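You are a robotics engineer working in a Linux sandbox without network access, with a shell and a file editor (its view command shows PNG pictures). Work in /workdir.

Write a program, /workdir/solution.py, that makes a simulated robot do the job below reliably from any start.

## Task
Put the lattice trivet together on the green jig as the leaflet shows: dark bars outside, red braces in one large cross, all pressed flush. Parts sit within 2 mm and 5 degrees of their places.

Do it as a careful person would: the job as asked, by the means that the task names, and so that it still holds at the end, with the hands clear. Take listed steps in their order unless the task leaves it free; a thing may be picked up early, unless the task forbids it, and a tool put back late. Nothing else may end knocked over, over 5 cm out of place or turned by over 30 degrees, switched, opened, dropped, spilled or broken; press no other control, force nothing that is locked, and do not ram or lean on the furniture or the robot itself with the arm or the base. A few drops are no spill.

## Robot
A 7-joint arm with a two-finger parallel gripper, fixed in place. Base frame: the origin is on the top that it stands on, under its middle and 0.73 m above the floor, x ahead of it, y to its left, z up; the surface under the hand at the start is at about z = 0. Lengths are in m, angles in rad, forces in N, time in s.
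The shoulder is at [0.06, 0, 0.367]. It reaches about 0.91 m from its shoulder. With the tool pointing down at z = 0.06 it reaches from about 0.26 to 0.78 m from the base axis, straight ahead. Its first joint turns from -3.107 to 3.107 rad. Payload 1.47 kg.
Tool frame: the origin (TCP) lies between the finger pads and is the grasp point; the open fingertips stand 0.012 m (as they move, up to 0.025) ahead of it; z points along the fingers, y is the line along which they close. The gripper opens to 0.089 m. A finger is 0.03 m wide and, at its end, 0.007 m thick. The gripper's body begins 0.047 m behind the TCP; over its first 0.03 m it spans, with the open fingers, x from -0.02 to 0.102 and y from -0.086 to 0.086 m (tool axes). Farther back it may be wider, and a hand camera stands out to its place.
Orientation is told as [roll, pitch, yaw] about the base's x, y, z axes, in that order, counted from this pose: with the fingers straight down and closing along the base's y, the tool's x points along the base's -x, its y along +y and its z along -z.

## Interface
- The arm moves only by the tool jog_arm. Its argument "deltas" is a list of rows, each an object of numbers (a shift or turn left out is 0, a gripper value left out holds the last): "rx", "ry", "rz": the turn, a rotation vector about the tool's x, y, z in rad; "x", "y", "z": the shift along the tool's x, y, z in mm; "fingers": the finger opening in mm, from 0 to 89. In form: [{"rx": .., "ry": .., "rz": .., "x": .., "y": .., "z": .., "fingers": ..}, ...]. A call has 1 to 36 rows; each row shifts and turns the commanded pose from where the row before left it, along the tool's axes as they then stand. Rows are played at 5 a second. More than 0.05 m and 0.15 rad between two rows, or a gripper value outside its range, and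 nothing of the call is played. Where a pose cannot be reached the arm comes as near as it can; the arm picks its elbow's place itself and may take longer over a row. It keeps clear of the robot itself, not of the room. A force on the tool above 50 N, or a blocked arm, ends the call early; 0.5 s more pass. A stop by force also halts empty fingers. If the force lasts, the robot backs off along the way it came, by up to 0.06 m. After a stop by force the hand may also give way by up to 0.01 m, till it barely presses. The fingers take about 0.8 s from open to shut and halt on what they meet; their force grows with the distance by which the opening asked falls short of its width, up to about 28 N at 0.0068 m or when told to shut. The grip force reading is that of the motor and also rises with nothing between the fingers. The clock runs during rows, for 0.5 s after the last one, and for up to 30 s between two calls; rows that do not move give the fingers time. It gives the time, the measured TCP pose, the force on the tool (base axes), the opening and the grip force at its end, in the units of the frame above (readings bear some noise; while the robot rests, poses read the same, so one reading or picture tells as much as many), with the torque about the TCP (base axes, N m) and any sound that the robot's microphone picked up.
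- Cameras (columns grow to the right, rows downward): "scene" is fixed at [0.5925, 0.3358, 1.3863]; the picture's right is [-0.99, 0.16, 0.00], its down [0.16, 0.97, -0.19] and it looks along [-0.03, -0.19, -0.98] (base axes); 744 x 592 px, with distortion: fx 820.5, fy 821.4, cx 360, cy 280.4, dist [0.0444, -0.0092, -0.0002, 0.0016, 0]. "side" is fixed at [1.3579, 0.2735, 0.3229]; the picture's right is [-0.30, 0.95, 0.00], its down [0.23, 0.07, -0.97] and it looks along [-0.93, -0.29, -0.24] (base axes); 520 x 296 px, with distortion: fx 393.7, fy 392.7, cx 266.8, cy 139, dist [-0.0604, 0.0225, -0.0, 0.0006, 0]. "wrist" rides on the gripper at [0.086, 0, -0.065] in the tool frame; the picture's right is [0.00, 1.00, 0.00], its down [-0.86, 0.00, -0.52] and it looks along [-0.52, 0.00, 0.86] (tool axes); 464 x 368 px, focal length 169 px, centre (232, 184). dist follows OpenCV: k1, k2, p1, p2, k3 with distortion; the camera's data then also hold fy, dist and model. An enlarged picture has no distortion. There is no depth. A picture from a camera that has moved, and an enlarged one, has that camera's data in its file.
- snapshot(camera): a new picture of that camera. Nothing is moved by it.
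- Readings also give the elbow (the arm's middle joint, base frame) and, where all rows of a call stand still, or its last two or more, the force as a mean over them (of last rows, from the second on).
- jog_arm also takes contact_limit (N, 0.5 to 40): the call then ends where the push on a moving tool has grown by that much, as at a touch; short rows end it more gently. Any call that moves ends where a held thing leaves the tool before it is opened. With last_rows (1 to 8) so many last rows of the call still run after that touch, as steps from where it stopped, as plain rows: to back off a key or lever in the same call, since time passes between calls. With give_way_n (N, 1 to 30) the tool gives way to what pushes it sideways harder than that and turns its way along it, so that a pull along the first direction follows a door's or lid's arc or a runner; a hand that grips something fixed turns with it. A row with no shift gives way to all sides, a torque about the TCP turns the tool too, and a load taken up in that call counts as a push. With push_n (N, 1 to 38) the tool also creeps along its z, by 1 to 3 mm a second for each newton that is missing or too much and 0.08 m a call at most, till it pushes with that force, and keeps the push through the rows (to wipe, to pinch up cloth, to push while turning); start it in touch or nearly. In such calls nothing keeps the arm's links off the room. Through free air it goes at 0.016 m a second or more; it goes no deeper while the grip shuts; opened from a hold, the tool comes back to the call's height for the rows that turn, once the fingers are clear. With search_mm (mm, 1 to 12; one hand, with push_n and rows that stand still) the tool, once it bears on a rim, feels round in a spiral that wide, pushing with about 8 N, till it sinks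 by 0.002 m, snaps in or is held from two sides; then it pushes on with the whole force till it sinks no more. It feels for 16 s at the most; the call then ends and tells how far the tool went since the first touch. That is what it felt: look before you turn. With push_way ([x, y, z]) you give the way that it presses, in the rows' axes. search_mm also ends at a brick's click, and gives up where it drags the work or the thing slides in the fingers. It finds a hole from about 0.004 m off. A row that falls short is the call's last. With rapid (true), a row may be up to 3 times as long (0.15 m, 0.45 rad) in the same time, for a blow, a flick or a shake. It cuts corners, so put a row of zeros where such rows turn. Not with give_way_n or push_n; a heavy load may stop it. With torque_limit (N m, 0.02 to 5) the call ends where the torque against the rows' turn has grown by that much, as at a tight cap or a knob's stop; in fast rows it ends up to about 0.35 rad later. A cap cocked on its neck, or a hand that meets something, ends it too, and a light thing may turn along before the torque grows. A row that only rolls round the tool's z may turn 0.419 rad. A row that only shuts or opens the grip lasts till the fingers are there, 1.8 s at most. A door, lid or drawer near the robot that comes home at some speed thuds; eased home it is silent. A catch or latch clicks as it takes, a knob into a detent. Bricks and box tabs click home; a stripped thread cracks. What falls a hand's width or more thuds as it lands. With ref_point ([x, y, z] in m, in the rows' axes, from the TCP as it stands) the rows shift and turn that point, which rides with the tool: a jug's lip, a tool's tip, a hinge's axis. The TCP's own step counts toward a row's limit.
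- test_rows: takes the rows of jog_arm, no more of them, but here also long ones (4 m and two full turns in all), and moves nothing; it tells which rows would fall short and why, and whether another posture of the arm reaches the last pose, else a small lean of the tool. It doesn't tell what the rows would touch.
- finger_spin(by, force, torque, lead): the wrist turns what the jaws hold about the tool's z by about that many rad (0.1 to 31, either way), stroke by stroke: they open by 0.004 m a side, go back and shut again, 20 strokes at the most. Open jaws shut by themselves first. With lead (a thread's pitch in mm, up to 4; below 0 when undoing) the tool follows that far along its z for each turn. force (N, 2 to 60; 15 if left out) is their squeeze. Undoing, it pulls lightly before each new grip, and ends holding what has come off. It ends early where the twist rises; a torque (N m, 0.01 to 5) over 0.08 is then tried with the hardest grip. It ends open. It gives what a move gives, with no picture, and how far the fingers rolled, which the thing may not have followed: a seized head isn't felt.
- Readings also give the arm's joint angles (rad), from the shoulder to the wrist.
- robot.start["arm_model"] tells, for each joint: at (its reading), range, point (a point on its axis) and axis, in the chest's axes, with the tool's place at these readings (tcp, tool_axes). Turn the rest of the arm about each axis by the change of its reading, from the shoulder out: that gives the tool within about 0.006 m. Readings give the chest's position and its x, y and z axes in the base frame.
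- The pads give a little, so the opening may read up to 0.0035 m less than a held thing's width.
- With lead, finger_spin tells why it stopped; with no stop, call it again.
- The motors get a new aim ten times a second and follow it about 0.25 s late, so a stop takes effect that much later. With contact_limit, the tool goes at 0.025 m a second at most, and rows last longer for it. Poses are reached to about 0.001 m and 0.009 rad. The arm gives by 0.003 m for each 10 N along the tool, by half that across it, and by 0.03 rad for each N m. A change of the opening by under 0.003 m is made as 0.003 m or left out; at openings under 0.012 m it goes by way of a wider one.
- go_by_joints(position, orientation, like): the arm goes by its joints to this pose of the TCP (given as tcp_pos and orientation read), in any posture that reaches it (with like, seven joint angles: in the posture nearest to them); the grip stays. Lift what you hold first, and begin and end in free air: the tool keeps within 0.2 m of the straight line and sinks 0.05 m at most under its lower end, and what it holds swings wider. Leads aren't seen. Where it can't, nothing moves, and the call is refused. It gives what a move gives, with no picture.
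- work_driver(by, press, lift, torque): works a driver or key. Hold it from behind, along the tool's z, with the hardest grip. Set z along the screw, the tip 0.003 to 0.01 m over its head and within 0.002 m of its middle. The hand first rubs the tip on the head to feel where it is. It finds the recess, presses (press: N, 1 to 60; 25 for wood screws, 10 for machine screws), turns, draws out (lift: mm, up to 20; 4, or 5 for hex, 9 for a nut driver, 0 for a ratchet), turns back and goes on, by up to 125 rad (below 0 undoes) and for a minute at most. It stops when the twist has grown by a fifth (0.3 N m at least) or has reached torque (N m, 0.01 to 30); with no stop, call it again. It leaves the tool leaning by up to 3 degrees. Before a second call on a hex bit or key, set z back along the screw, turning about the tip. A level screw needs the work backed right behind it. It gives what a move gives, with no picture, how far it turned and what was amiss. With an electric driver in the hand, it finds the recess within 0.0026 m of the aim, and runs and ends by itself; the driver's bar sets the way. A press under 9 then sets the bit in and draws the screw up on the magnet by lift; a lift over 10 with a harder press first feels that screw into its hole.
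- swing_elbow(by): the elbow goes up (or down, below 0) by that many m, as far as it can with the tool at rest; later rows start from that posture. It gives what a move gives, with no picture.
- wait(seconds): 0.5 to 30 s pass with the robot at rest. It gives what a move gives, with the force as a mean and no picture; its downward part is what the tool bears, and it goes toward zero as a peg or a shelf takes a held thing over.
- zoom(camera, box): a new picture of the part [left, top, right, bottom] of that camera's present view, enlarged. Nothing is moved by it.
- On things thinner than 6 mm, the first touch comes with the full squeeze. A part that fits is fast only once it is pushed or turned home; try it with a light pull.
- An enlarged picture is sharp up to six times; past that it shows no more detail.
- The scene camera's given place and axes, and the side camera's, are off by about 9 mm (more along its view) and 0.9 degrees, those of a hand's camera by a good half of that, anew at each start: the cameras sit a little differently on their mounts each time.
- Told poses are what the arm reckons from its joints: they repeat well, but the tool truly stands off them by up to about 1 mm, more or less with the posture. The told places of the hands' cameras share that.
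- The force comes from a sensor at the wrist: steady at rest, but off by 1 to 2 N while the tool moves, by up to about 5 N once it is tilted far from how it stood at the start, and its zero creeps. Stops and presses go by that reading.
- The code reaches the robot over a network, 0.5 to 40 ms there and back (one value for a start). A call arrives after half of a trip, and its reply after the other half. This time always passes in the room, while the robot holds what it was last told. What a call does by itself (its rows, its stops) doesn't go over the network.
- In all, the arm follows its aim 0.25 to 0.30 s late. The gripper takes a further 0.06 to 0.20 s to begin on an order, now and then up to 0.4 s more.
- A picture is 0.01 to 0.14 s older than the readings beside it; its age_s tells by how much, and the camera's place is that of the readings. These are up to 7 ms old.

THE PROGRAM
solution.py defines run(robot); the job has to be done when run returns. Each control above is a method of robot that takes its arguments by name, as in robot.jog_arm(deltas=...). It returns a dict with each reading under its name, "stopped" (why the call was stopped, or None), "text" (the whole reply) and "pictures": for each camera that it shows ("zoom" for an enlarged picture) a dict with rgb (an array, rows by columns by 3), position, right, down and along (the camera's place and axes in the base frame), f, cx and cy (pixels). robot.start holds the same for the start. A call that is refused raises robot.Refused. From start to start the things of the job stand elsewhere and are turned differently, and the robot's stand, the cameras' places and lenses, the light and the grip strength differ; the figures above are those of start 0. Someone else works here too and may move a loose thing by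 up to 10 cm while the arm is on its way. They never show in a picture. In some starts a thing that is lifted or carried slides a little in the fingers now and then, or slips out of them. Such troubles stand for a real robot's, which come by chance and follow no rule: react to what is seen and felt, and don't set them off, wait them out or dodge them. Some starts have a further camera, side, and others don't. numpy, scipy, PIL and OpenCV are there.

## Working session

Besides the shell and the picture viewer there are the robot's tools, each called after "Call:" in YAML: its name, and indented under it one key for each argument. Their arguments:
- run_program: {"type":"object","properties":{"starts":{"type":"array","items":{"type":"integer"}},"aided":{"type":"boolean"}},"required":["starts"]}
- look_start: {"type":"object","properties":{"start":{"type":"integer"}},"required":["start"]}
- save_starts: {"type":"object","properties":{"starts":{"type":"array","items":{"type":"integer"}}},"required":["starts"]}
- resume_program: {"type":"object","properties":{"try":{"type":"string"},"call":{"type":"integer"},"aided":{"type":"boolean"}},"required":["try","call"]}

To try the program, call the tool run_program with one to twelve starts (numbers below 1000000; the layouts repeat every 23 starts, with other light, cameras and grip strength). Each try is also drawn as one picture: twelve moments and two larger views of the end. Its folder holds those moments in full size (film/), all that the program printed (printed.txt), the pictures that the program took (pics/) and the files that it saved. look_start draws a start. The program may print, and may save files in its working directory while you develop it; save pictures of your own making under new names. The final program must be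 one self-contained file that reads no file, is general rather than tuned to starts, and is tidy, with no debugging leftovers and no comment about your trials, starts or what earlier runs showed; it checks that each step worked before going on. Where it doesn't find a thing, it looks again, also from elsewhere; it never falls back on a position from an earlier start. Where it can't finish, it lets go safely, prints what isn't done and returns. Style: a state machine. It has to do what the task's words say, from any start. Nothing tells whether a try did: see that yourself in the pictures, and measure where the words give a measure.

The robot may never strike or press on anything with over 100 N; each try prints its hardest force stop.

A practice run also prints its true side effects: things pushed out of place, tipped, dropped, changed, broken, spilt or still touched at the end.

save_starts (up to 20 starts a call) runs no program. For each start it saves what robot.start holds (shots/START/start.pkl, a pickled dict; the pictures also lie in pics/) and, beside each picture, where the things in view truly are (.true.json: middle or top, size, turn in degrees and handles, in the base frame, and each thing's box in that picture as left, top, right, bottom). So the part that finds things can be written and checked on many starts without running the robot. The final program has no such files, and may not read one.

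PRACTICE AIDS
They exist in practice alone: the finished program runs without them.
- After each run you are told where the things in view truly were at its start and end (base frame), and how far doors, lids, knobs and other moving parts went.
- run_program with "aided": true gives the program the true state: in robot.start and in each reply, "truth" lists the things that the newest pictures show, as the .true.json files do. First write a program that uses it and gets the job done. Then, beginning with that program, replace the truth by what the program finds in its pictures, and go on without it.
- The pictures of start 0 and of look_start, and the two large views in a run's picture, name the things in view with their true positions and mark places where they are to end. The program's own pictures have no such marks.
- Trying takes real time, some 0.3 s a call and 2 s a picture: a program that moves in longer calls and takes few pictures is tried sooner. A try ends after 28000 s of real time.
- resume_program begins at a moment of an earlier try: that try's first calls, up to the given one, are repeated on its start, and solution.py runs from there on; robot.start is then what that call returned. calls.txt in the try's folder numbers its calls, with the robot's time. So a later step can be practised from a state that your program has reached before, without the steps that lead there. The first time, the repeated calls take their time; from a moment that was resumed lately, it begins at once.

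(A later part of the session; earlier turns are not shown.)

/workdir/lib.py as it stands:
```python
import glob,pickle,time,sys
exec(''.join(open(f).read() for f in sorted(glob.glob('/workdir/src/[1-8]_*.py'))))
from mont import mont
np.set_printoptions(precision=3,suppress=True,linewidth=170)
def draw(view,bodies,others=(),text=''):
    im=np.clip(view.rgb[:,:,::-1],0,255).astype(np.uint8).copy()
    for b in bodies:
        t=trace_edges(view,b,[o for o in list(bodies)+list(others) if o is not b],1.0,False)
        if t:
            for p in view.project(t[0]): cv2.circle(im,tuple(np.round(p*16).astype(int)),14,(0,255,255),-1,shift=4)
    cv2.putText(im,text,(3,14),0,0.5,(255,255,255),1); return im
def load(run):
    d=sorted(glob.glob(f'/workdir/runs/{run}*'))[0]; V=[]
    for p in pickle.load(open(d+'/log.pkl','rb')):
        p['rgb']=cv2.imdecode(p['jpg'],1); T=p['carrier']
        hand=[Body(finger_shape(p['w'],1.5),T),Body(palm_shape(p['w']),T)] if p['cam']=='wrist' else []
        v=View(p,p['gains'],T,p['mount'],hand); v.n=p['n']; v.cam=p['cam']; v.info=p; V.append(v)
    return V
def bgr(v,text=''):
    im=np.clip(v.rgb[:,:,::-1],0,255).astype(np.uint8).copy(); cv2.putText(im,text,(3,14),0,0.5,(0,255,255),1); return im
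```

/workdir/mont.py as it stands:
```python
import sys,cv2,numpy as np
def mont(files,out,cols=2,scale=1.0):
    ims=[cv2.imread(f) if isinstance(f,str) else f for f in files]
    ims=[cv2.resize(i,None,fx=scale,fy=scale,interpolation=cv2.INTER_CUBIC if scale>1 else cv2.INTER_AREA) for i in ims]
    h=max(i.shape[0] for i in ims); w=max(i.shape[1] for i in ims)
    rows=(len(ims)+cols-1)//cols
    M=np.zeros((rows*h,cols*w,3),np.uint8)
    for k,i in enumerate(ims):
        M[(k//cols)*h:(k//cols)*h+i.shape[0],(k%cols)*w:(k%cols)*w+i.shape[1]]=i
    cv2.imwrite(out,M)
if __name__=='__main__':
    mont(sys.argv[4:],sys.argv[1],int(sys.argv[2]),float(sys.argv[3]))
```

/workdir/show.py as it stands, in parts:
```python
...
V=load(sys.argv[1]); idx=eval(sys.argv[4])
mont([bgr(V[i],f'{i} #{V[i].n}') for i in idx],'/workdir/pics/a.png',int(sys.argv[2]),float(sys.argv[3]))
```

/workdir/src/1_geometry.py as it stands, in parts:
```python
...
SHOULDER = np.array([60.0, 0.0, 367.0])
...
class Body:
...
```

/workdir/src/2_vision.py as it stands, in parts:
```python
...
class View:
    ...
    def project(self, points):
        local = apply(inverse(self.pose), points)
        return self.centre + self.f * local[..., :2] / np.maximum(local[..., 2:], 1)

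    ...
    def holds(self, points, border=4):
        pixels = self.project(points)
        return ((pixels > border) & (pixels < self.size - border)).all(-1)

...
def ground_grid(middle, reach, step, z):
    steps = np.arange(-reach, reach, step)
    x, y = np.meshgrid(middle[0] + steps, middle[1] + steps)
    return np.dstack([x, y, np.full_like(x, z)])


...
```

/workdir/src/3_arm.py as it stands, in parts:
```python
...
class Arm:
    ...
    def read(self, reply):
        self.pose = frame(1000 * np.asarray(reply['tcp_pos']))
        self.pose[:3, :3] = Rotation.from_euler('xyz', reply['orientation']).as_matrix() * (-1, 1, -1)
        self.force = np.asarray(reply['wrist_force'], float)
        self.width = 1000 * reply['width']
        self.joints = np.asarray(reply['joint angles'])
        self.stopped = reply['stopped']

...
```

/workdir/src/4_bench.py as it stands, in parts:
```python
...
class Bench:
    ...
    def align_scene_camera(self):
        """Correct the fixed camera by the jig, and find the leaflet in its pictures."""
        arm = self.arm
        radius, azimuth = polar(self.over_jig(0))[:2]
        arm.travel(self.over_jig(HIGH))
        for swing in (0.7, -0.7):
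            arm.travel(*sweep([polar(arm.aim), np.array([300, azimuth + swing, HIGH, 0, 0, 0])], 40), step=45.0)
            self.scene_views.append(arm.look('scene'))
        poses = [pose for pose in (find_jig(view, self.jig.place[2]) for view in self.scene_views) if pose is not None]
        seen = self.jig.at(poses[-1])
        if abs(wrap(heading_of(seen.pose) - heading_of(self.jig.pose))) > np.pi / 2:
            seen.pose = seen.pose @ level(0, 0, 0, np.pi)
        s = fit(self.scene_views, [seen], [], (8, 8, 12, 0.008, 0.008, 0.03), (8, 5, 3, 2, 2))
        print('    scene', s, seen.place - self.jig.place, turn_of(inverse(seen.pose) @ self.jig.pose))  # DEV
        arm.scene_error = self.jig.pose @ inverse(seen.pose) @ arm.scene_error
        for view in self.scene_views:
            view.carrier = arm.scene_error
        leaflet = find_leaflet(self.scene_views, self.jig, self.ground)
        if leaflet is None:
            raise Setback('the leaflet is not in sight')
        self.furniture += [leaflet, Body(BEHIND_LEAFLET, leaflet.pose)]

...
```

Call:
run_program:
  starts: [1,2,3,4,5,6,7,8,9,10,11,23]

```text
start 1: the program ran to its end; ended at 115 s after 566 calls; force stops 0; side effects: none; picture: runs/011_start1/film.png
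truly, at the start (base frame, m): 
truly, at the end (base frame, m): 
red', 'red'] 49.24547624588013
parts 14
    id red [ 273.  -136.9    7.6] [0.006 0.199 0.07  0.24  0.048 0.226]
INSPECT red [ 272.565 -136.326    7.525] [ 0.439 -0.607  0.099] 57.22164273262024
    id dark [ 588.8 -132.9    7.7] [0.139 0.26  0.222 0.34 ]
INSPECT dark [ 588.102 -132.335    7.525] [ 0.68  -0.569  0.169] 68.45375275611877
    id red [ 568.8 -215.     7.2] [0.015 0.224 0.08  0.277 0.058 0.242]
INSPECT red [ 568.153 -213.973    7.525] [ 0.691 -0.988 -0.28 ] 77.362224817276
    refit dark 0.69 0.008 [-0.928 -0.619  0.663]
    id light [ 613.5 -304.9    8.6] [0.025 0.242 0.124 0.175]
INSPECT light [ 613.801 -303.576    7.525] [-0.289 -1.34   1.091] 91.68392705917358
    refit light 0.74 0.0 [-1.073  1.218  0.822]
    id dark [ 595.3 -355.1    7.9] [0.091 0.256 0.177 0.327]
INSPECT dark [ 595.832 -355.33     8.188] [-0.485  0.203 -0.29 ] 103.17433524131775
    id light [ 583.  -485.1    8.3] [0.023 0.097 0.142 0.195]
INSPECT light [ 583.624 -484.893    8.347] [-0.641 -0.251 -0.083] 121.43825769424438
    id red [ 471.6 -467.8    7.5] [0.068 0.264 0.132 0.284 0.113 0.318]
INSPECT red [ 472.723 -469.338    7.525] [-1.076  1.498 -0.025] 127.59698724746704
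    id red [ 362.8 -463.4    7.5] [0.043 0.24  0.11  0.274 0.087 0.299]
INSPECT red [ 363.885 -464.397    7.525] [-1.123  1.033 -0.02 ] 135.7429347038269
    id red [ 238.4 -456.4    7.5] [0.085 0.261 0.01  0.3   0.125 0.192]
INSPECT red [ 239.152 -458.2      7.525] [-0.774  1.772  0.021] 142.55821013450623
    refit light 0.47 0.075 [-0.688  0.827  0.39 ]
    id dark [ 122.3 -280.2    7.5] [0.146 0.151 0.01  0.208]
INSPECT dark [ 123.068 -281.021    7.525] [-0.732  0.862 -0.053] 150.75131940841675
    id light [  89.4 -281.4    8. ] [0.13  0.219 0.009 0.141]
INSPECT light [  88.877 -282.499    7.915] [0.478 1.109 0.093] 159.8857445716858
    refit dark 0.55 0.0 [-1.378  2.537  0.397]
    id light [   6.3 -300.8    8. ] [0.126 0.22  0.01  0.14 ]
INSPECT light [   7.12  -302.796    7.525] [-0.852  1.971  0.458] 167.06695890426636
    id dark [ -56.9 -337.7    7.5] [0.147 0.174 0.011 0.231]
INSPECT dark [ -56.327 -336.945    7.922] [-0.598 -0.737 -0.397] 261.85698676109314
    id red [  24.7 -506.     7.7] [0.065 0.274 0.13  0.303 0.018 0.266]
INSPECT red [  25.084 -508.68     7.525] [-0.429  2.699  0.175] 297.33993124961853
lf [ -4.373 232.796 -11.98 ] jig [ 300.065 -297.826   12.025]
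dv dv d^ d^ l^ lv lv l^ rv rP^ rP^ r^ rP^ rP^
time 297.34435391426086 cpu 29.343483192 calls 566 pics 56 t 115.2

start 2: the program ran to its end; ended at 93 s after 98 calls; force stops 0; side effects: none; picture: runs/011_start2/film.png
truly, at the start (base frame, m): 
truly, at the end (base frame, m): 
016 -0.046]
    refit red 0.94 0.0 [ 0.254 -1.781 -0.377]
    refit red 0.86 0.115 [-0.335 -1.519  0.096]
    id light [317.7  54.6   8.8] [0.026 0.171 0.129 0.093]
INSPECT light [317.837  55.74    8.025] [-0.174 -1.091  0.815] 79.86159920692444
    id dark [273.4  16.7   7.8] [0.032 0.237 0.131 0.149]
INSPECT dark [273.656  16.587   8.497] [-0.216  0.107 -0.683] 92.79302167892456
    refit red 0.0 1.0 [0. 0. 0.]
    id red [407.   57.7   8.1] [0.024 0.224 0.087 0.243 0.066 0.24 ]
INSPECT red [407.18   57.4     8.121] [-0.161  0.314 -0.005] 100.03080940246582
    refit red 0.0 1.0 [0. 0. 0.]
    id red [460.6  16.7   8.1] [0.007 0.203 0.068 0.23  0.049 0.25 ]
INSPECT red [461.059  15.816   7.649] [-0.49   0.904  0.45 ] 106.74111557006836
    refit red 0.87 0.0 [ 0.032 -0.803  0.015]
    id red [536.6  40.8   8.1] [0.01  0.204 0.072 0.226 0.049 0.255]
INSPECT red [536.663  42.083   8.025] [-0.036 -1.298  0.034] 113.64086365699768
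    id red [612.4  20.3   8.1] [0.085 0.26  0.012 0.19  0.126 0.298]
INSPECT red [612.961  20.095   8.041] [-0.556  0.162  0.034] 118.93957138061523
    refit light 0.8 0.0 [ 0.154 -0.744  0.933]
    id red [ 323.4 -212.6    7.9] [0.047 0.247 0.108 0.281 0.089 0.264]
INSPECT red [ 324.214 -212.023    8.025] [-0.771 -0.561 -0.078] 126.66037774085999
    id light [ 405.5 -299.2    8.9] [0.022 0.191 0.125 0.09 ]
INSPECT light [ 405.222 -299.005    8.958] [ 0.238 -0.228 -0.015] 134.93006372451782
    refit light 0.49 0.05 [-1.29  -0.591  0.341]
    id dark [ 607.  -331.6    8. ] [0.218 0.208 0.098 0.273]
INSPECT dark [ 607.96  -331.561    8.025] [-0.964 -0.047 -0.028] 141.8801441192627
    refit light 0.55 0.005 [-0.66   0.108  1.324]
    id light [ 700.8 -318.4    8.4] [0.124 0.132 0.012 0.21 ]
INSPECT light [ 700.414 -318.721    8.366] [0.406 0.319 0.031] 151.33094596862793
    refit dark 0.84 0.212 [ 0.862 -1.043  0.003]
    id light [ 728.9 -371.     8.6] [0.133 0.253 0.001 0.172]
INSPECT light [ 729.158 -370.888    9.349] [-0.237 -0.141 -0.747] 158.59684824943542
    id red [ 775.5 -146.8    8.2] [0.072 0.268 0.132 0.292 0.025 0.237]
INSPECT red [ 775.752 -146.871    8.025] [-0.277  0.024  0.176] 162.03534841537476
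    id dark [ 789.9 -401.8    8. ] [0.14  0.264 0.007 0.193]
INSPECT dark [ 790.319 -401.294    8.025] [-0.413 -0.47  -0.031] 168.17382192611694
lf [ -36.211 -224.946  -12.027] jig [ 564.579 -143.255   12.525]
dv dv d^ lv lv l^ l^ rv rP^ rP^ r^ rP^ rP^
time 168.1848840713501 cpu 25.704680028 calls 98 pics 57 t 93.1

start 3: the program ran to its end; ended at 102 s after 97 calls; force stops 0; side effects: none; picture: runs/011_start3/film.png
truly, at the start (base frame, m): 
truly, at the end (base frame, m): 
0.53 0.119 [-1.797 12.808  0.4  ]
    id dark [188.7 126.4   7.8] [0.165 0.142 0.008 0.211]
INSPECT dark [191.936 126.958   7.723] [-3.228 -0.551  0.043] 59.21014213562012
    refit dark 0.56 0.091 [-0.52  -0.201 -0.194]
    refit light 0.58 0.092 [1.043 0.791 0.507]
    id light [267.7  67.4   8.3] [0.263 0.172 0.002 0.222]
INSPECT light [266.651  80.58    8.122] [  1.004 -13.155   0.162] 73.87068939208984
    refit red 0.78 0.066 [-1.163 -1.307  0.147]
    id light [237.9  12.3   8.4] [0.173 0.106 0.002 0.205]
INSPECT light [237.726  12.488   8.657] [ 0.2   -0.225 -0.299] 89.44044518470764
    refit red 0.6 0.079 [-0.077  0.505 -0.069]
    id dark [332.1   2.    7.5] [0.168 0.152 0.009 0.233]
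INSPECT dark [331.882   0.841   7.529] [ 0.209  1.17  -0.039] 100.81829857826233
    id red [ 322.6 -153.1    7.7] [0.091 0.281 0.018 0.325 0.14  0.2  ]
INSPECT red [ 321.202 -154.08     7.654] [1.36  1.026 0.05 ] 107.63955473899841
    id red [162.4 -92.1   7.9] [0.089 0.259 0.153 0.318 0.031 0.234]
INSPECT red [160.291 -92.752   7.87 ] [2.151 0.671 0.047] 116.55722427368164
    id dark [ 546.1 -164.3    8.1] [0.08  0.276 0.174 0.192]
INSPECT dark [ 543.547 -166.817    7.723] [2.512 2.506 0.401] 126.72194719314575
    refit light 0.84 0.001 [-0.236  1.865  0.532]
    id red [740.6 -99.2   7.7] [0.015 0.221 0.076 0.241 0.056 0.269]
INSPECT red [ 740.731 -100.863    7.723] [-0.159  1.637  0.004] 134.21959400177002
    refit light 0.0 1.0 [0. 0. 0.]
    id red [684.6  75.5   7.6] [0.026 0.229 0.09  0.25  0.068 0.28 ]
INSPECT red [684.443  75.723   7.723] [ 0.111 -0.176 -0.172] 141.94271755218506
    id dark [566.1 253.1   8.1] [0.04  0.247 0.146 0.138]
INSPECT dark [567.257 252.278   7.723] [-1.156  0.837  0.39 ] 151.20830988883972
    id red [737.7 196.7   7.8] [0.024 0.226 0.088 0.269 0.063 0.244]
INSPECT red [736.452 195.838   7.723] [1.29  0.859 0.082] 156.24642848968506
    id light [750.  -36.6   8.9] [0.028 0.092 0.131 0.199]
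INSPECT light [749.668 -37.614   8.255] [0.366 0.98  0.654] 163.53531455993652
    id light [839.   63.4   8.7] [0.027 0.195 0.124 0.098]
INSPECT light [839.127  61.302   7.723] [-0.086  2.053  0.995] 168.39242458343506
    id red [ 798.5 -202.9    7.8] [0.018 0.221 0.078 0.246 0.06  0.273]
INSPECT red [ 797.754 -205.679    7.723] [0.781 2.804 0.101] 172.7488875389099
lf [ 36.726 241.897 -11.979] jig [499.904   2.271  12.223]
d^ dv dv d^ lv lv l^ l^ rP^ r^ rP^ rv rP^ rP^
time 172.75738143920898 cpu 26.12839943 calls 97 pics 56 t 102.3

start 4: the program ran to its end; ended at 101 s after 97 calls; force stops 0; side effects: none; picture: runs/011_start4/film.png
truly, at the start (base frame, m): 
truly, at the end (base frame, m): 
5944519
    refit light 0.54 0.114 [-0.513  1.936  0.368]
    id light [286.2  25.4   8.1] [0.175 0.113 0.001 0.2  ]
INSPECT light [286.263  26.131   7.893] [-0.057 -0.749  0.185] 52.06342792510986
    refit dark 0.47 0.129 [-1.639  1.666 -0.142]
    id light [245.2  18.8   8.1] [0.178 0.11  0.001 0.205]
INSPECT light [245.083  18.399   7.99 ] [0.08  0.379 0.106] 63.447556257247925
    id dark [180.8  14.4   7.6] [0.18  0.125 0.009 0.227]
INSPECT dark [180.671  14.176   7.48 ] [0.122 0.272 0.096] 73.78067469596863
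    id red [ 233.3 -197.3    7.6] [0.061 0.237 0.134 0.212 0.015 0.289]
INSPECT red [ 234.144 -200.385    7.622] [-0.805  3.115 -0.033] 81.58980941772461
    refit red 0.0 1.0 [0. 0. 0.]
    id red [ 470.6 -168.8    7.8] [0.019 0.221 0.084 0.246 0.064 0.273]
INSPECT red [ 470.526 -170.083    7.622] [0.057 1.272 0.135] 89.36838483810425
    id red [ 567.7 -135.2    7.8] [0.103 0.286 0.027 0.219 0.143 0.327]
INSPECT red [ 568.131 -136.687    7.622] [-0.397  1.507  0.145] 98.3920955657959
    refit dark 0.0 1.0 [0. 0. 0.]
    id red [ 659.3 -166.8    7.9] [0.017 0.214 0.081 0.241 0.06  0.266]
INSPECT red [ 660.159 -167.781    7.622] [-0.815  0.984  0.307] 106.74570107460022
    refit light 0.0 1.0 [0. 0. 0.]
    id red [690.3  13.    8.1] [0.062 0.253 0.127 0.273 0.105 0.302]
INSPECT red [690.43   12.115   7.622] [-0.119  0.892  0.497] 115.12519574165344
    refit light 0.0 0.337 [0. 0. 0.]
    refit red 0.88 0.007 [ 1.991 -0.235  0.74 ]
    id dark [543.  171.    7.9] [0.038 0.299 0.127 0.183]
INSPECT dark [542.118 171.012   7.622] [0.843 0.032 0.317] 126.6313259601593
    refit light 0.79 0.001 [ 0.674 -0.179  0.526]
    id red [671.8 174.7   7.9] [0.108 0.283 0.166 0.303 0.154 0.337]
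INSPECT red [672.216 174.502   8.362] [-0.366  0.214 -0.434] 135.79984140396118
    refit light 0.86 0.0 [ 0.18  -0.258  0.917]
    id light [767.8  98.    8.5] [0.019 0.272 0.111 0.17 ]
INSPECT light [767.898  98.668   8.149] [-0.064 -0.623  0.352] 149.19440126419067
    refit dark 0.64 0.02 [-1.46  -0.437 -0.071]
    id light [845.3   2.    8.1] [0.024 0.197 0.13  0.248]
INSPECT light [846.634   2.176   8.539] [-1.339 -0.126 -0.418] 162.85887336730957
    id dark [ 809.3 -107.9    8.1] [0.037 0.185 0.135 0.309]
INSPECT dark [ 809.504 -108.104    7.552] [-0.234  0.162  0.507] 174.81875205039978
lf [-14.009 229.789 -12.036] jig [500.291   1.933  12.122]
d^ dv dv d^ lv lv l^ l^ rv rP^ rP^ r^ rP^ rP^
time 174.9297182559967 cpu 27.458882802 calls 97 pics 56 t 100.6

start 5: the program ran to its end; ended at 168 s after 157 calls; force stops 0; side effects: none; picture: runs/011_start5/film.png
truly, at the start (base frame, m): 
truly, at the end (base frame, m): 
.639] [ 0.279 -1.209  0.374] 144.1710648536682
    refit light 0.76 0.0 [-0.455 -1.617  0.995]
    id red [ 432.8 -185.5    8. ] [0.007 0.205 0.073 0.238 0.05  0.263]
INSPECT red [ 432.938 -184.074    7.639] [-0.13  -1.454  0.319] 151.34276294708252
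    refit light 0.86 0.002 [0.424 0.101 0.539]
    id dark [ 335.9 -144.9    8.2] [0.056 0.261 0.154 0.204]
INSPECT dark [ 336.539 -141.538    7.639] [-0.597 -3.361  0.541] 159.46034502983093
    id light [ 371.4 -156.6    8.9] [0.024 0.212 0.145 0.1  ]
INSPECT light [ 371.214 -156.521    9.173] [ 0.149 -0.032 -0.283] 163.7803177833557
    id red [454.  -27.1   7.9] [0.007 0.214 0.071 0.237 0.049 0.266]
INSPECT red [454.417 -25.328   7.639] [-0.426 -1.785  0.305] 169.36298370361328
    id light [257.2 -88.7   8.4] [0.032 0.208 0.15  0.096]
INSPECT light [257.367 -86.783   7.639] [-0.203 -1.906  0.803] 174.29925727844238
SETBACK a part cannot be seen from the side light [766.22    2.526   7.639]
    id light [-108.3 -641.     6. ] [0.644 0.653 0.684 0.63 ]
    refit light 0.15 0.258 [ 6.664  6.423 -0.102]
    id light [-118.9 -650.9    6. ] [0.998 0.968 0.98  0.983]
    refit light 0.46 0.23 [ 1.704  0.905 -0.358]
    refit light 0.48 0.171 [ 1.687 -8.095 -0.209]
    id light [-119.1 -643.1    6. ] [1.076 1.049 1.055 1.061]
INSPECT light [-112.739 -644.745    7.639] None 194.9013478755951
    refit light 0.22 0.352 [-5.185  0.268 -0.052]
    id light [-138.4 -685.2    6.1] [0.489 0.481 0.52  0.545]
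    refit light 0.23 0.771 [-12.588   1.087  -0.172]
    id light [-124.5 -693.1    5.9] [0.596 0.617 0.626 0.592]
    refit light 0.21 0.623 [-1.234  0.615 -0.065]
    id light [-122.8 -683.1    7.7] [0.519 0.544 0.517 0.519]
INSPECT light [-134.239 -685.745    7.639] None 211.64493608474731
    id light [-123.3 -629.2    6. ] [0.718 0.728 0.728 0.659]
    id light [-137.  -603.4    7.6] [0.342 0.341 0.296 0.32 ]
    refit light 0.17 0.46 [-1.523  3.585 -0.03 ]
    id light [-136.7 -609.     7.6] [0.422 0.473 0.361 0.425]
INSPECT light [-132.552 -611.34     7.431] None 225.00629353523254
    id light [-137.7 -685.9    7.6] [0.324 0.306 0.279 0.289]
    id light [-126.4 -681.7    6.1] [0.697 0.69  0.712 0.697]
    id light [-127.  -682.6    6.1] [0.547 0.555 0.553 0.538]
INSPECT light [-136.635 -681.687    7.639] None 237.68814158439636
lf [-125.09  -214.497  -11.991] jig [ 298.039 -399.788   12.139]
dv dv d^ d^ lv lv l^ l^ l^ rv r^ rP^ rP^ rP^ rP^
time 237.6957929134369 cpu 55.020572378 calls 157 pics 92 t 168.3

start 6: the program ran to its end; ended at 112 s after 107 calls; force stops 0; side effects: none; picture: runs/011_start6/film.png
truly, at the start (base frame, m): 
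truly, at the end (base frame, m): 
[1.244 0.534 0.554]
    id dark [ 648.8 -449.2    7.7] [0.157 0.205 0.025 0.274]
INSPECT dark [ 647.285 -450.196    7.828] [ 1.523  0.976 -0.148] 79.11332416534424
    refit light 0.55 0.082 [0.045 0.988 0.404]
    refit red 0.79 0.062 [ 0.264  2.254 -0.298]
    id light [ 672.2 -334.2    8.2] [0.152 0.102 0.01  0.183]
INSPECT light [ 673.095 -335.152    8.382] [-0.94   0.941 -0.19 ] 92.4777021408081
    refit red 0.84 0.041 [-0.782 -0.535  0.085]
    id light [ 704.2 -224.7    8.2] [0.149 0.104 0.004 0.186]
INSPECT light [ 704.566 -224.638    8.232] [-0.359 -0.055  0.005] 105.29595804214478
    id red [ 814.2 -263.9    7.8] [0.056 0.269 0.122 0.293 0.009 0.251]
INSPECT red [ 814.105 -263.736    7.615] [ 0.072 -0.176  0.198] 113.33294773101807
    id red [536.7  43.4   8. ] [0.111 0.286 0.036 0.22  0.156 0.327]
INSPECT red [537.189  44.185   7.828] [-0.492 -0.767  0.162] 122.62085175514221
    refit light 0.78 0.0 [-0.76  -0.839  0.764]
    refit red 0.91 0.378 [-2.268 -0.752 -0.7  ]
    id red [404.5  22.3   7.8] [0.081 0.237 0.124 0.299 0.134 0.278]
INSPECT red [406.143  24.405   7.828] [-1.648 -2.077 -0.037] 129.0125651359558
    refit dark 0.0 1.0 [0. 0. 0.]
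    refit light 0.69 0.01 [0.444 0.091 0.685]
    id red [382.3 100.7   8. ] [0.344 0.492 0.335 0.563 0.403 0.454]
    refit dark 0.38 0.218 [  4.538 -10.871  -0.464]
    refit light 0.83 0.0 [-0.805 -0.76   0.095]
    id red [382.4  99.6   8.2] [0.011 0.165 0.087 0.21  0.065 0.234]
INSPECT red [383.898 101.97    7.828] [-1.541 -2.37   0.356] 146.3441607952118
    refit light 0.8 0.0 [-0.788 -1.829  0.585]
    refit red 0.74 0.222 [-2.039 -1.167  0.026]
    id light [316.4  12.3   8.9] [0.025 0.208 0.135 0.092]
INSPECT light [315.832  12.364   9.373] [ 0.535 -0.092 -0.426] 160.3473150730133
    refit red 0.83 0.0 [-1.907 -1.136 -0.099]
    id light [273.2   7.1   8.8] [0.029 0.182 0.123 0.087]
INSPECT light [272.909   6.99    8.413] [0.276 0.123 0.356] 169.70671319961548
    id red [195.8 140.3   7.9] [0.026 0.226 0.091 0.265 0.069 0.251]
INSPECT red [196.303 141.056   7.729] [-0.478 -0.769  0.215] 178.62183666229248
    id dark [392.9 234.5   8.2] [0.043 0.315 0.252 0.661]
INSPECT dark [404.269 222.456   7.828] [-11.413  12.047   0.329] 188.12813115119934
INSPECT dark [ 328.248 -555.33     7.828] None 197.15544819831848
lf [ -13.188 -225.997  -12.058] jig [ 493.748 -142.33    12.328]
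dv dv d^ d^ lv lv l^ l^ rv rP^ rP^ r^ rP^ rP^
time 197.188006401062 cpu 29.663642939 calls 107 pics 61 t 111.5

start 7: the program ran to its end; ended at 100 s after 101 calls; force stops 0; side effects: none; picture: runs/011_start7/film.png
truly, at the start (base frame, m): 
truly, at the end (base frame, m): 
63
    refit dark 0.54 0.113 [ 2.382  2.316 -0.028]
    id light [ 137.  -287.5    7.9] [0.159 0.116 0.001 0.189]
INSPECT light [ 137.596 -287.584    7.955] [-0.583  0.114 -0.011] 75.2911159992218
    id dark [  53.1 -242.1    7.3] [0.159 0.147 0.009 0.233]
INSPECT dark [  52.036 -241.836    7.406] [ 1.104 -0.226 -0.153] 85.25603914260864
    refit red 0.0 1.0 [0. 0. 0.]
    id red [ 205.6 -465.9    7.4] [0.067 0.272 0.132 0.243 0.015 0.302]
INSPECT red [ 203.929 -467.622    7.434] [ 1.634  1.724 -0.008] 93.15355777740479
    refit light 0.85 0.012 [ 0.744  0.669 -0.006]
    id red [ 305.3 -459.7    7.6] [0.409 0.535 0.372 0.484 0.46  0.567]
    refit light 0.75 0.003 [-0.303  1.231  0.013]
    id red [ 305.2 -460.4    8. ] [0.084 0.257 0.016 0.296 0.125 0.188]
INSPECT red [ 305.167 -461.758    7.434] [0.041 1.37  0.552] 109.9406087398529
    id light [ 446.6 -452.8    8.6] [0.025 0.206 0.135 0.101]
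INSPECT light [ 446.459 -451.812    7.441] [ 0.106 -0.993  1.135] 118.58707880973816
    refit dark 0.75 0.122 [-0.076  0.725 -0.055]
    refit red 0.0 1.0 [0. 0. 0.]
    id red [ 541.1 -322.5    8.1] [0.075 0.269 0.143 0.294 0.122 0.305]
INSPECT red [ 541.417 -323.008    7.434] [-0.359  0.503  0.657] 128.1588728427887
    refit dark 0.8 0.01 [-0.439 -0.68  -0.042]
    refit red 0.85 0.032 [-0.174 -0.073  0.003]
    id red [ 619.9 -368.4    7.6] [0.01  0.211 0.077 0.231 0.056 0.255]
INSPECT red [ 620.194 -368.381    7.434] [-0.301 -0.015  0.131] 137.19888019561768
    refit red 0.91 0.116 [-1.065  1.087 -0.165]
    id dark [ 663.8 -315.3    8. ] [0.04  0.13  0.146 0.393]
INSPECT dark [ 664.013 -315.217    7.338] [-0.202 -0.094  0.699] 148.66443800926208
    id red [ 624.4 -433.8    7.7] [0.118 0.281 0.155 0.289 0.163 0.341]
INSPECT red [ 624.643 -434.38     7.437] [-0.257  0.569  0.245] 156.87109518051147
    id red [ 759.5 -383.4    7.8] [0.078 0.253 0.136 0.278 0.125 0.311]
INSPECT red [ 759.477 -382.661    7.269] [-0.    -0.717  0.538] 164.54823088645935
    refit light 0.84 0.0 [-0.873 -1.121  0.591]
    id dark [ 692.4 -203.5    8.3] [0.086 0.278 0.179 0.203]
INSPECT dark [ 693.678 -202.663    7.434] [-1.262 -0.8    0.833] 173.31879830360413
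    id light [638.4 -98.9   8.7] [0.025 0.101 0.143 0.21 ]
INSPECT light [638.021 -98.441   8.026] [ 0.333 -0.473  0.626] 182.35114455223083
lf [145.195 233.539 -12.12 ] jig [ 398.667 -298.508   11.934]
dv dv d^ d^ l^ lv lv l^ r^ rv rP^ rP^ rP^ rP^
time 182.38013792037964 cpu 27.765865863 calls 101 pics 58 t 100.3

start 8: the program ran to its end; ended at 108 s after 97 calls; force stops 0; side effects: none; picture: runs/011_start8/film.png
truly, at the start (base frame, m): 
truly, at the end (base frame, m): 
] [ 0.043  0.666 -0.224] 52.451640605926514
    refit dark 0.43 0.193 [-0.293  1.028  0.174]
    refit light 0.59 0.083 [ 0.164 -0.157  0.576]
    refit red 0.88 0.07 [-0.957 -0.597  0.405]
    id light [255.2  12.    8.1] [0.163 0.105 0.009 0.19 ]
INSPECT light [254.726  10.873   7.419] [0.483 1.176 0.648] 63.96222639083862
    refit red 0.9 0.038 [ 0.47  -0.07  -0.146]
    id light [295.  -31.9   8.1] [0.167 0.1   0.008 0.193]
INSPECT light [294.887 -31.63    8.756] [ 0.073 -0.232 -0.68 ] 78.52273797988892
    refit red 0.0 1.0 [0. 0. 0.]
    id dark [168.1  -2.2   7.3] [0.187 0.139 0.013 0.228]
INSPECT dark [167.439  -1.901   7.593] [ 0.649 -0.333 -0.27 ] 93.25566720962524
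    id red [ 204.6 -127.     7.4] [0.113 0.255 0.186 0.329 0.058 0.214]
INSPECT red [ 203.193 -127.815    7.679] [ 1.432  0.816 -0.253] 103.90531992912292
    refit red 0.0 1.0 [0. 0. 0.]
    id red [ 558.4 -170.2    7.6] [0.012 0.217 0.076 0.266 0.056 0.242]
INSPECT red [ 558.234 -170.735    7.419] [0.213 0.512 0.173] 110.44694995880127
    id red [ 651.3 -146.4    7.1] [0.008 0.201 0.078 0.275 0.06  0.227]
INSPECT red [ 650.511 -148.671    7.419] [ 0.749  2.26  -0.271] 117.13189053535461
    id red [ 741.8 -261.8    7.7] [0.009 0.239 0.084 0.263 0.054 0.263]
INSPECT red [ 741.608 -263.217    7.419] [0.24  1.371 0.246] 125.8316113948822
    id red [ 855.7 -149.9    7.3] [0.104 0.258 0.15  0.283 0.151 0.323]
INSPECT red [ 855.308 -152.004    7.419] [ 0.363  2.131 -0.147] 133.69923448562622
    refit light 0.83 0.001 [0.181 0.985 0.589]
    id dark [817.1 -39.8   7. ] [0.039 0.177 0.134 0.277]
INSPECT dark [817.172 -40.72    7.419] [-0.077  0.897 -0.464] 145.76267743110657
    refit light 0.82 0.0 [0.467 1.307 1.25 ]
    id light [749.8  23.9   8.8] [0.031 0.205 0.131 0.098]
INSPECT light [749.878  23.221   8.008] [-0.105  0.682  0.808] 159.43734979629517
    refit dark 0.8 0.0 [0.168 0.696 0.615]
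    id light [715.9 105.7   8.8] [0.035 0.203 0.134 0.094]
INSPECT light [715.802 105.491   8.669] [0.083 0.21  0.088] 168.76468229293823
    id dark [709.2 195.2   7.5] [0.041 0.159 0.144 0.277]
INSPECT dark [709.11  195.493   8.034] [ 0.072 -0.297 -0.51 ] 178.01698064804077
    id red [443.4 175.1   7.3] [0.113 0.291 0.04  0.217 0.156 0.33 ]
INSPECT red [442.225 175.296   7.419] [ 1.224 -0.245 -0.07 ] 183.8262481689453
lf [ 46.852 234.277 -12.01 ] jig [499.681   2.351  11.919]
dv d^ dv d^ lv lv l^ l^ rP^ rP^ rP^ rP^ rv r^
time 183.8410143852234 cpu 26.281271882 calls 97 pics 56 t 108.2

start 9: the program ran to its end; ended at 121 s after 112 calls; force stops 0; side effects: none; picture: runs/011_start9/film.png
truly, at the start (base frame, m): 
truly, at the end (base frame, m): 
216.174 -120.009    8.64 ] [-0.012  0.07  -0.278] 69.99017930030823
    id dark [ 179.1 -224.4    7.4] [0.185 0.136 0.008 0.235]
INSPECT dark [ 178.669 -223.897    7.838] [ 0.405 -0.518 -0.425] 82.60041213035583
    refit red 0.94 0.007 [ 0.563 -0.181  0.029]
    id red [ 224.5 -384.5    8. ] [0.007 0.211 0.073 0.268 0.05  0.234]
INSPECT red [ 223.578 -384.524    7.627] [0.912 0.046 0.362] 90.4107027053833
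    id red [ 289.6 -433.     7.7] [0.084 0.265 0.015 0.309 0.125 0.196]
INSPECT red [ 289.277 -433.483    7.656] [0.333 0.51  0.087] 99.98932766914368
    refit light 0.53 0.892 [ 1.924 -2.691 -0.008]
    refit red 1.0 0.022 [2.549 0.892 0.039]
    id light [ 448.4 -503.8    8.9] [0.027 0.238 0.111 0.158]
INSPECT light [ 444.836 -505.673    7.627] [3.522 1.83  1.227] 112.94530129432678
    id red [ 503.5 -591.4    7.8] [0.017 0.216 0.081 0.244 0.06  0.27 ]
INSPECT red [ 502.425 -591.309    7.666] [ 1.028 -0.119  0.157] 121.17399072647095
    id red [ 313.2 -668.7    7.9] [0.023 0.232 0.095 0.291 0.067 0.263]
INSPECT red [ 310.424 -669.058    7.627] [2.808 0.311 0.283] 131.58017659187317
    refit light 0.74 0.001 [1.889 2.367 0.477]
    id dark [ 615.9 -573.9    7.5] [0.038 0.262 0.128 0.154]
INSPECT dark [ 614.102 -576.627    7.627] [ 1.75   2.72  -0.163] 143.49192595481873
    refit red 0.94 0.001 [2.897 2.672 0.25 ]
    id light [ 612.9 -456.     9.1] [0.033 0.098 0.134 0.187]
INSPECT light [ 612.862 -455.862    8.104] [ 0.052 -0.149  1.003] 157.0392735004425
    refit dark 0.73 0.001 [0.526 1.636 0.152]
    id red [ 601.  -357.7    7.8] [0.021 0.222 0.085 0.278 0.066 0.247]
INSPECT red [ 603.584 -356.607    7.877] [-2.627 -1.061 -0.05 ] 166.92684650421143
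    id dark [ 575.8 -203.1    8. ] [0.036 0.304 0.124 0.185]
INSPECT dark [ 575.922 -203.067    7.779] [-0.125 -0.037  0.262] 178.63641905784607
    id dark [ 815.4 -165.8    6.1] [0.862 0.858 0.893 0.89 ]
    id dark [ 816.2 -168.9    7.6] [0.717 0.747 0.778 0.793]
    id dark [ 816.7 -169.2    6. ] [0.933 0.916 0.913 0.889]
INSPECT dark [ 815.186 -168.028    7.627] None 213.36493730545044
SETBACK a part cannot be seen from the side light [ 825.023 -784.083    7.627]
    id red [  38.3 -219.5    7.9] [0.104 0.343 0.165 0.391 0.061 0.354]
INSPECT red [  37.385 -218.277    7.627] [ 0.933 -1.195  0.312] 220.62282037734985
lf [ 27.502 217.497 -12.042] jig [ 355.186 -281.528   12.127]
d^ dv d^ dv l^ l^ l^ lv lv rP^ rP^ r^ rP^ rP^ rv
time 220.63922667503357 cpu 37.700045204 calls 112 pics 65 t 121.1

start 10: the program ran to its end; ended at 134 s after 116 calls; force stops 0; side effects: none; picture: runs/011_start10/film.png
truly, at the start (base frame, m): 
truly, at the end (base frame, m): 
.993] 75.02131485939026
    id red [ 665.6 -525.5    7.5] [0.019 0.226 0.085 0.252 0.064 0.259]
INSPECT red [ 666.685 -526.56     7.521] [-1.101  1.085  0.025] 83.62171602249146
INSPECT red [ 440.797 -457.962    7.521] None 87.63986349105835
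    id red [ 311.7 -464.1    7.7] [0.107 0.277 0.033 0.207 0.151 0.319]
INSPECT red [ 310.558 -465.744    7.521] [1.16  1.679 0.148] 94.34612584114075
    refit dark 0.51 0.05 [ 0.878  0.158 -0.102]
    refit light 0.7 0.187 [-0.229  2.065  0.006]
    refit red 0.0 1.0 [0. 0. 0.]
    id light [ 182.6 -281.1    8. ] [0.134 0.122 0.    0.163]
INSPECT light [ 182.161 -282.315    7.521] [0.48  1.238 0.49 ] 107.58520889282227
    id dark [ 244.8 -211.8    7.6] [0.155 0.218 0.005 0.254]
INSPECT dark [ 244.634 -213.188    7.419] [0.158 1.427 0.148] 120.47102499008179
    refit dark 0.52 0.144 [-1.689 10.299 -0.31 ]
    refit red 0.0 0.18 [0. 0. 0.]
    id light [ 112.9 -254.8    8.2] [0.141 0.163 0.001 0.227]
INSPECT light [ 111.951 -254.466    7.526] [ 0.925 -0.367  0.652] 133.70448541641235
    refit red 0.83 0.055 [ 0.523  0.985 -0.002]
    id dark [  60.1 -376.5    7.6] [0.179 0.139 0.006 0.234]
INSPECT dark [  58.547 -368.36     7.211] [ 1.515 -8.175  0.433] 148.07559394836426
    id red [ 142.6 -414.1    7.8] [0.07  0.269 0.134 0.299 0.02  0.223]
INSPECT red [ 142.416 -414.746    7.519] [0.213 0.6   0.288] 155.30661511421204
    refit light 0.59 0.008 [0.561 0.204 0.263]
    id red [ 634.  -400.5    7.8] [0.133 0.294 0.178 0.311 0.18  0.354]
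INSPECT red [ 633.671 -400.829    7.562] [0.334 0.327 0.23 ] 165.71405816078186
    id red [ 514.4 -469.5    7.7] [0.105 0.275 0.156 0.292 0.151 0.327]
INSPECT red [ 512.871 -469.429    7.521] [ 1.57  -0.063  0.188] 171.65773344039917
    refit red 0.91 0.0 [-1.147 -0.482  0.072]
    id light [ 742.  -312.8    8.4] [0.026 0.094 0.13  0.197]
INSPECT light [ 742.023 -312.835    7.889] [-0.048  0.005  0.549] 183.33530163764954
    id red [ 803.2 -367.9    7.5] [0.048 0.255 0.114 0.28  0.095 0.31 ]
INSPECT red [ 803.02  -368.399    7.592] [ 0.18   0.543 -0.097] 192.38713335990906
    id dark [661.1 122.1   7.6] [0.909 0.883 0.869 0.894]
    id dark [662.2 108.2   5.9] [0.814 0.81  0.96  0.877]
    id dark [662.6 108.5   5.9] [0.801 0.776 0.877 0.9  ]
INSPECT dark [653.012 116.567   7.521] None 222.82005786895752
lf [  3.569 230.313 -11.985] jig [ 399.816 -298.116   12.021]
dv d^ dv d^ lv lv l^ l^ rP^ r^ rv rP^ rP^ rP^
time 222.8286316394806 cpu 34.97811284 calls 116 pics 67 t 134.4

start 11: the program ran to its end; ended at 110 s after 97 calls; force stops 0; side effects: none; picture: runs/011_start11/film.png
truly, at the start (base frame, m): 
truly, at the end (base frame, m): 
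dark [197.8 165.7   7.5] [0.141 0.14  0.004 0.209]
INSPECT dark [196.603 164.279   7.624] [ 1.236  1.455 -0.11 ] 49.606210708618164
    refit dark 0.53 0.074 [ 1.392  2.307 -0.245]
    refit light 0.6 0.093 [0.416 3.4   0.459]
    id light [285.7 183.7   8.2] [0.225 0.167 0.074 0.239]
INSPECT light [284.073 181.793   7.624] [1.651 1.911 0.625] 61.806007862091064
    id dark [329.8  71.6   7.3] [0.17  0.149 0.008 0.234]
INSPECT dark [330.599  71.713   7.379] [-0.825 -0.137 -0.093] 71.15318179130554
    id light [237.9  61.6   8.2] [0.161 0.091 0.005 0.188]
INSPECT light [238.61   64.731   8.424] [-0.685 -3.154 -0.217] 81.26210904121399
    refit red 0.0 1.0 [0. 0. 0.]
    id red [425.1 255.    7.7] [0.143 0.312 0.073 0.241 0.187 0.352]
INSPECT red [423.513 254.07    7.624] [1.553 0.893 0.069] 87.82948136329651
    id red [532.6 225.9   7.7] [0.008 0.209 0.072 0.253 0.05  0.234]
INSPECT red [530.942 226.196   7.624] [ 1.684 -0.341  0.089] 97.8181836605072
    id light [596.2 337.1   8.6] [0.024 0.09  0.125 0.186]
INSPECT light [593.531 337.811   7.624] [ 2.7   -0.664  1.003] 108.3508415222168
    refit light 0.8 0.241 [ 0.994 -0.752  1.316]
    id dark [817.1 132.1   7.8] [0.034 0.253 0.137 0.164]
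INSPECT dark [817.147 133.147   7.624] [-0.048 -1.013  0.149] 120.35302805900574
    id light [768.5  89.7   9.2] [0.077 0.134 0.208 0.25 ]
INSPECT light [768.554  90.878   7.624] [-0.089 -1.213  1.572] 133.36276197433472
    refit red 0.93 0.023 [-0.82  -0.668  0.061]
    id red [819.1 -29.3   7.9] [0.012 0.21  0.073 0.233 0.053 0.255]
INSPECT red [819.963 -28.126   7.624] [-0.889 -1.153  0.229] 144.34213304519653
    refit dark 0.66 0.015 [-1.146  1.309 -0.073]
    refit red 0.0 1.0 [0. 0. 0.]
    id red [ 727.7 -117.3    7.9] [0.062 0.251 0.126 0.275 0.111 0.308]
INSPECT red [ 729.251 -118.331    7.624] [-1.535  0.984  0.232] 152.1605339050293
    id dark [ 556.  -104.3    8.2] [0.033 0.149 0.154 0.232]
INSPECT dark [ 555.212 -104.109    7.551] [ 0.776 -0.202  0.685] 164.35372400283813
    id red [ 808.2 -104.1    7.9] [0.037 0.237 0.105 0.26  0.081 0.287]
INSPECT red [ 808.629 -104.852    7.685] [-0.478  0.721  0.183] 173.03580808639526
    id red [ 267.2 -113.5    7.6] [0.129 0.263 0.198 0.334 0.069 0.208]
INSPECT red [ 267.269 -116.394    7.624] [-0.096  2.91   0.023] 181.77408456802368
lf [ 63.759 235.018 -12.05 ] jig [499.647  51.897  12.124]
d^ dv dv d^ lv l^ lv l^ rP^ rv rP^ rP^ rP^ r^
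time 181.82419753074646 cpu 26.496059048 calls 97 pics 56 t 110.0

start 23: the program ran to its end; ended at 193 s after 210 calls; force stops 0; side effects: none; picture: runs/011_start23/film.png
truly, at the start (base frame, m): 
truly, at the end (base frame, m): 
.554   8.125] None 208.7277913093567
    id light [119.9 438.4   8.1] [0.326 0.289 0.277 0.299]
    id light [107.5 436.4   8.1] [0.66  0.655 0.632 0.761]
    id light [115.4 439.6   8.1] [0.291 0.281 0.24  0.294]
INSPECT light [120.127 436.029   8.125] None 223.39806246757507
INSPECT light [596.016 288.405   8.125] None 227.7538411617279
    refit dark 0.0 1.0 [0. 0. 0.]
    id red [615.  167.7   8.2] [0.039 0.23  0.103 0.25  0.079 0.263]
INSPECT red [615.483 166.789   8.125] [-0.497  0.925  0.071] 230.3799684047699
    id dark [758.  110.9   8.2] [0.033 0.177 0.142 0.275]
INSPECT dark [759.522 108.955   8.125] [-1.57   1.936  0.06 ] 234.23466658592224
    refit light 0.39 0.129 [ 2.996  1.642 -0.124]
    id light [591.3 347.1   9. ] [0.021 0.207 0.139 0.094]
INSPECT light [589.669 346.035   8.125] [1.671 1.08  0.837] 238.51512360572815
INSPECT light [532.497 407.633   8.   ] None 242.22885704040527
    id light [476.  438.7   8.1] [0.387 0.301 0.278 0.358]
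    id light [480.9 429.3   6.5] [0.72  0.688 0.698 0.688]
    refit dark 0.38 0.318 [ 2.357 -3.355 -0.03 ]
    id light [475.7 427.3   6.4] [0.92  0.905 0.938 0.954]
INSPECT light [480.997 435.633   8.125] None 255.07183361053467
    id dark [525.9 408.7   6.6] [1.026 1.016 1.028 1.033]
INSPECT dark [524.832 410.329   8.125] None 262.82913184165955
    refit light 0.89 0.001 [-1.022  2.886  0.352]
    id dark [763.2 -40.    8. ] [0.031 0.222 0.128 0.147]
INSPECT dark [765.158 -42.713   8.125] [-1.929  2.761 -0.16 ] 267.1348054409027
    refit red 0.91 0.025 [0.236 2.91  0.204]
    id light [ 721.3 -112.3    9. ] [0.027 0.22  0.144 0.108]
INSPECT light [ 720.157 -110.948    8.477] [ 1.174 -1.384  0.492] 271.04591393470764
    id red [ 699.4 -187.1    8. ] [0.09  0.271 0.156 0.294 0.137 0.324]
INSPECT red [ 699.197 -186.504    8.328] [ 0.175 -0.637 -0.371] 273.6557807922363
    id red [ 539.7 -169.4    7.9] [0.006 0.217 0.071 0.271 0.051 0.238]
INSPECT red [ 540.123 -171.607    8.125] [-0.469  2.207 -0.243] 276.6621730327606
    id red [ 825.1 -212.7    8.2] [0.093 0.26  0.147 0.281 0.141 0.312]
INSPECT red [ 823.732 -215.797    8.125] [1.385 3.104 0.11 ] 279.70280361175537
    id red [ 376.7 -145.4    8.3] [0.084 0.265 0.012 0.298 0.125 0.183]
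INSPECT red [ 377.308 -145.479    8.125] [-0.596  0.075  0.194] 282.89710330963135
lf [-45.624 250.836 -11.993] jig [501.266   2.405  12.625]
d^ dv d^ dv l^ l^ lv lv l^ rP^ rP^ rP^ rP^ r^ rP^
time 282.9046788215637 cpu 57.644455477 calls 210 pics 102 t 193.0
```

```bash
cd /workdir; cat > t4.py <<'E'
exec(open('lib.py').read())
ims=[]
for s in (1,2,3,4,5,6,7,8,9,10,11,23):
    V=load(f'011_start{s}' if s!=1 else '011_start1/../011_start1'); S=[v for v in V if v.cam=='scene'][3:7]
    W=pickle.load(open(f'runs/011_start{s}/world.pkl','rb')); J=W[0][1]
    grid=ground_grid(J[:3,3],560,2.4,7.5)[::-1]
    im=np.zeros(grid.shape,np.uint8)
    for v in S:
        px=v.project(grid).astype(np.float32); ok=v.holds(grid,1); im[ok]=cv2.remap(bgr(v),px,None,1)[ok]
    P=lambda p: np.c_[(p[:,0]-grid[0,0,0])/2.4,(grid[0,0,1]-p[:,1])/2.4]
    for n,T,c in W:
        if n in('BEHIND_LEAFLET',): continue
        b=Body(globals()[n],T); cv2.polylines(im,[cv2.convexHull(P(b.corners).astype(np.int32))],1,dict(dark=(255,255,0),light=(255,0,0),red=(0,255,255)).get(c,(255,0,255)),1)
    cv2.circle(im,tuple(P(SHOULDER[None])[0].astype(int)),int(715/2.4),(0,255,0),1)
    cv2.putText(im,str(s),(3,20),0,0.7,(0,255,255),2); ims.append(im)
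mont(ims,'pics/a.png',4,1)
E
python3 t4.py
```

```text
(no output)
```

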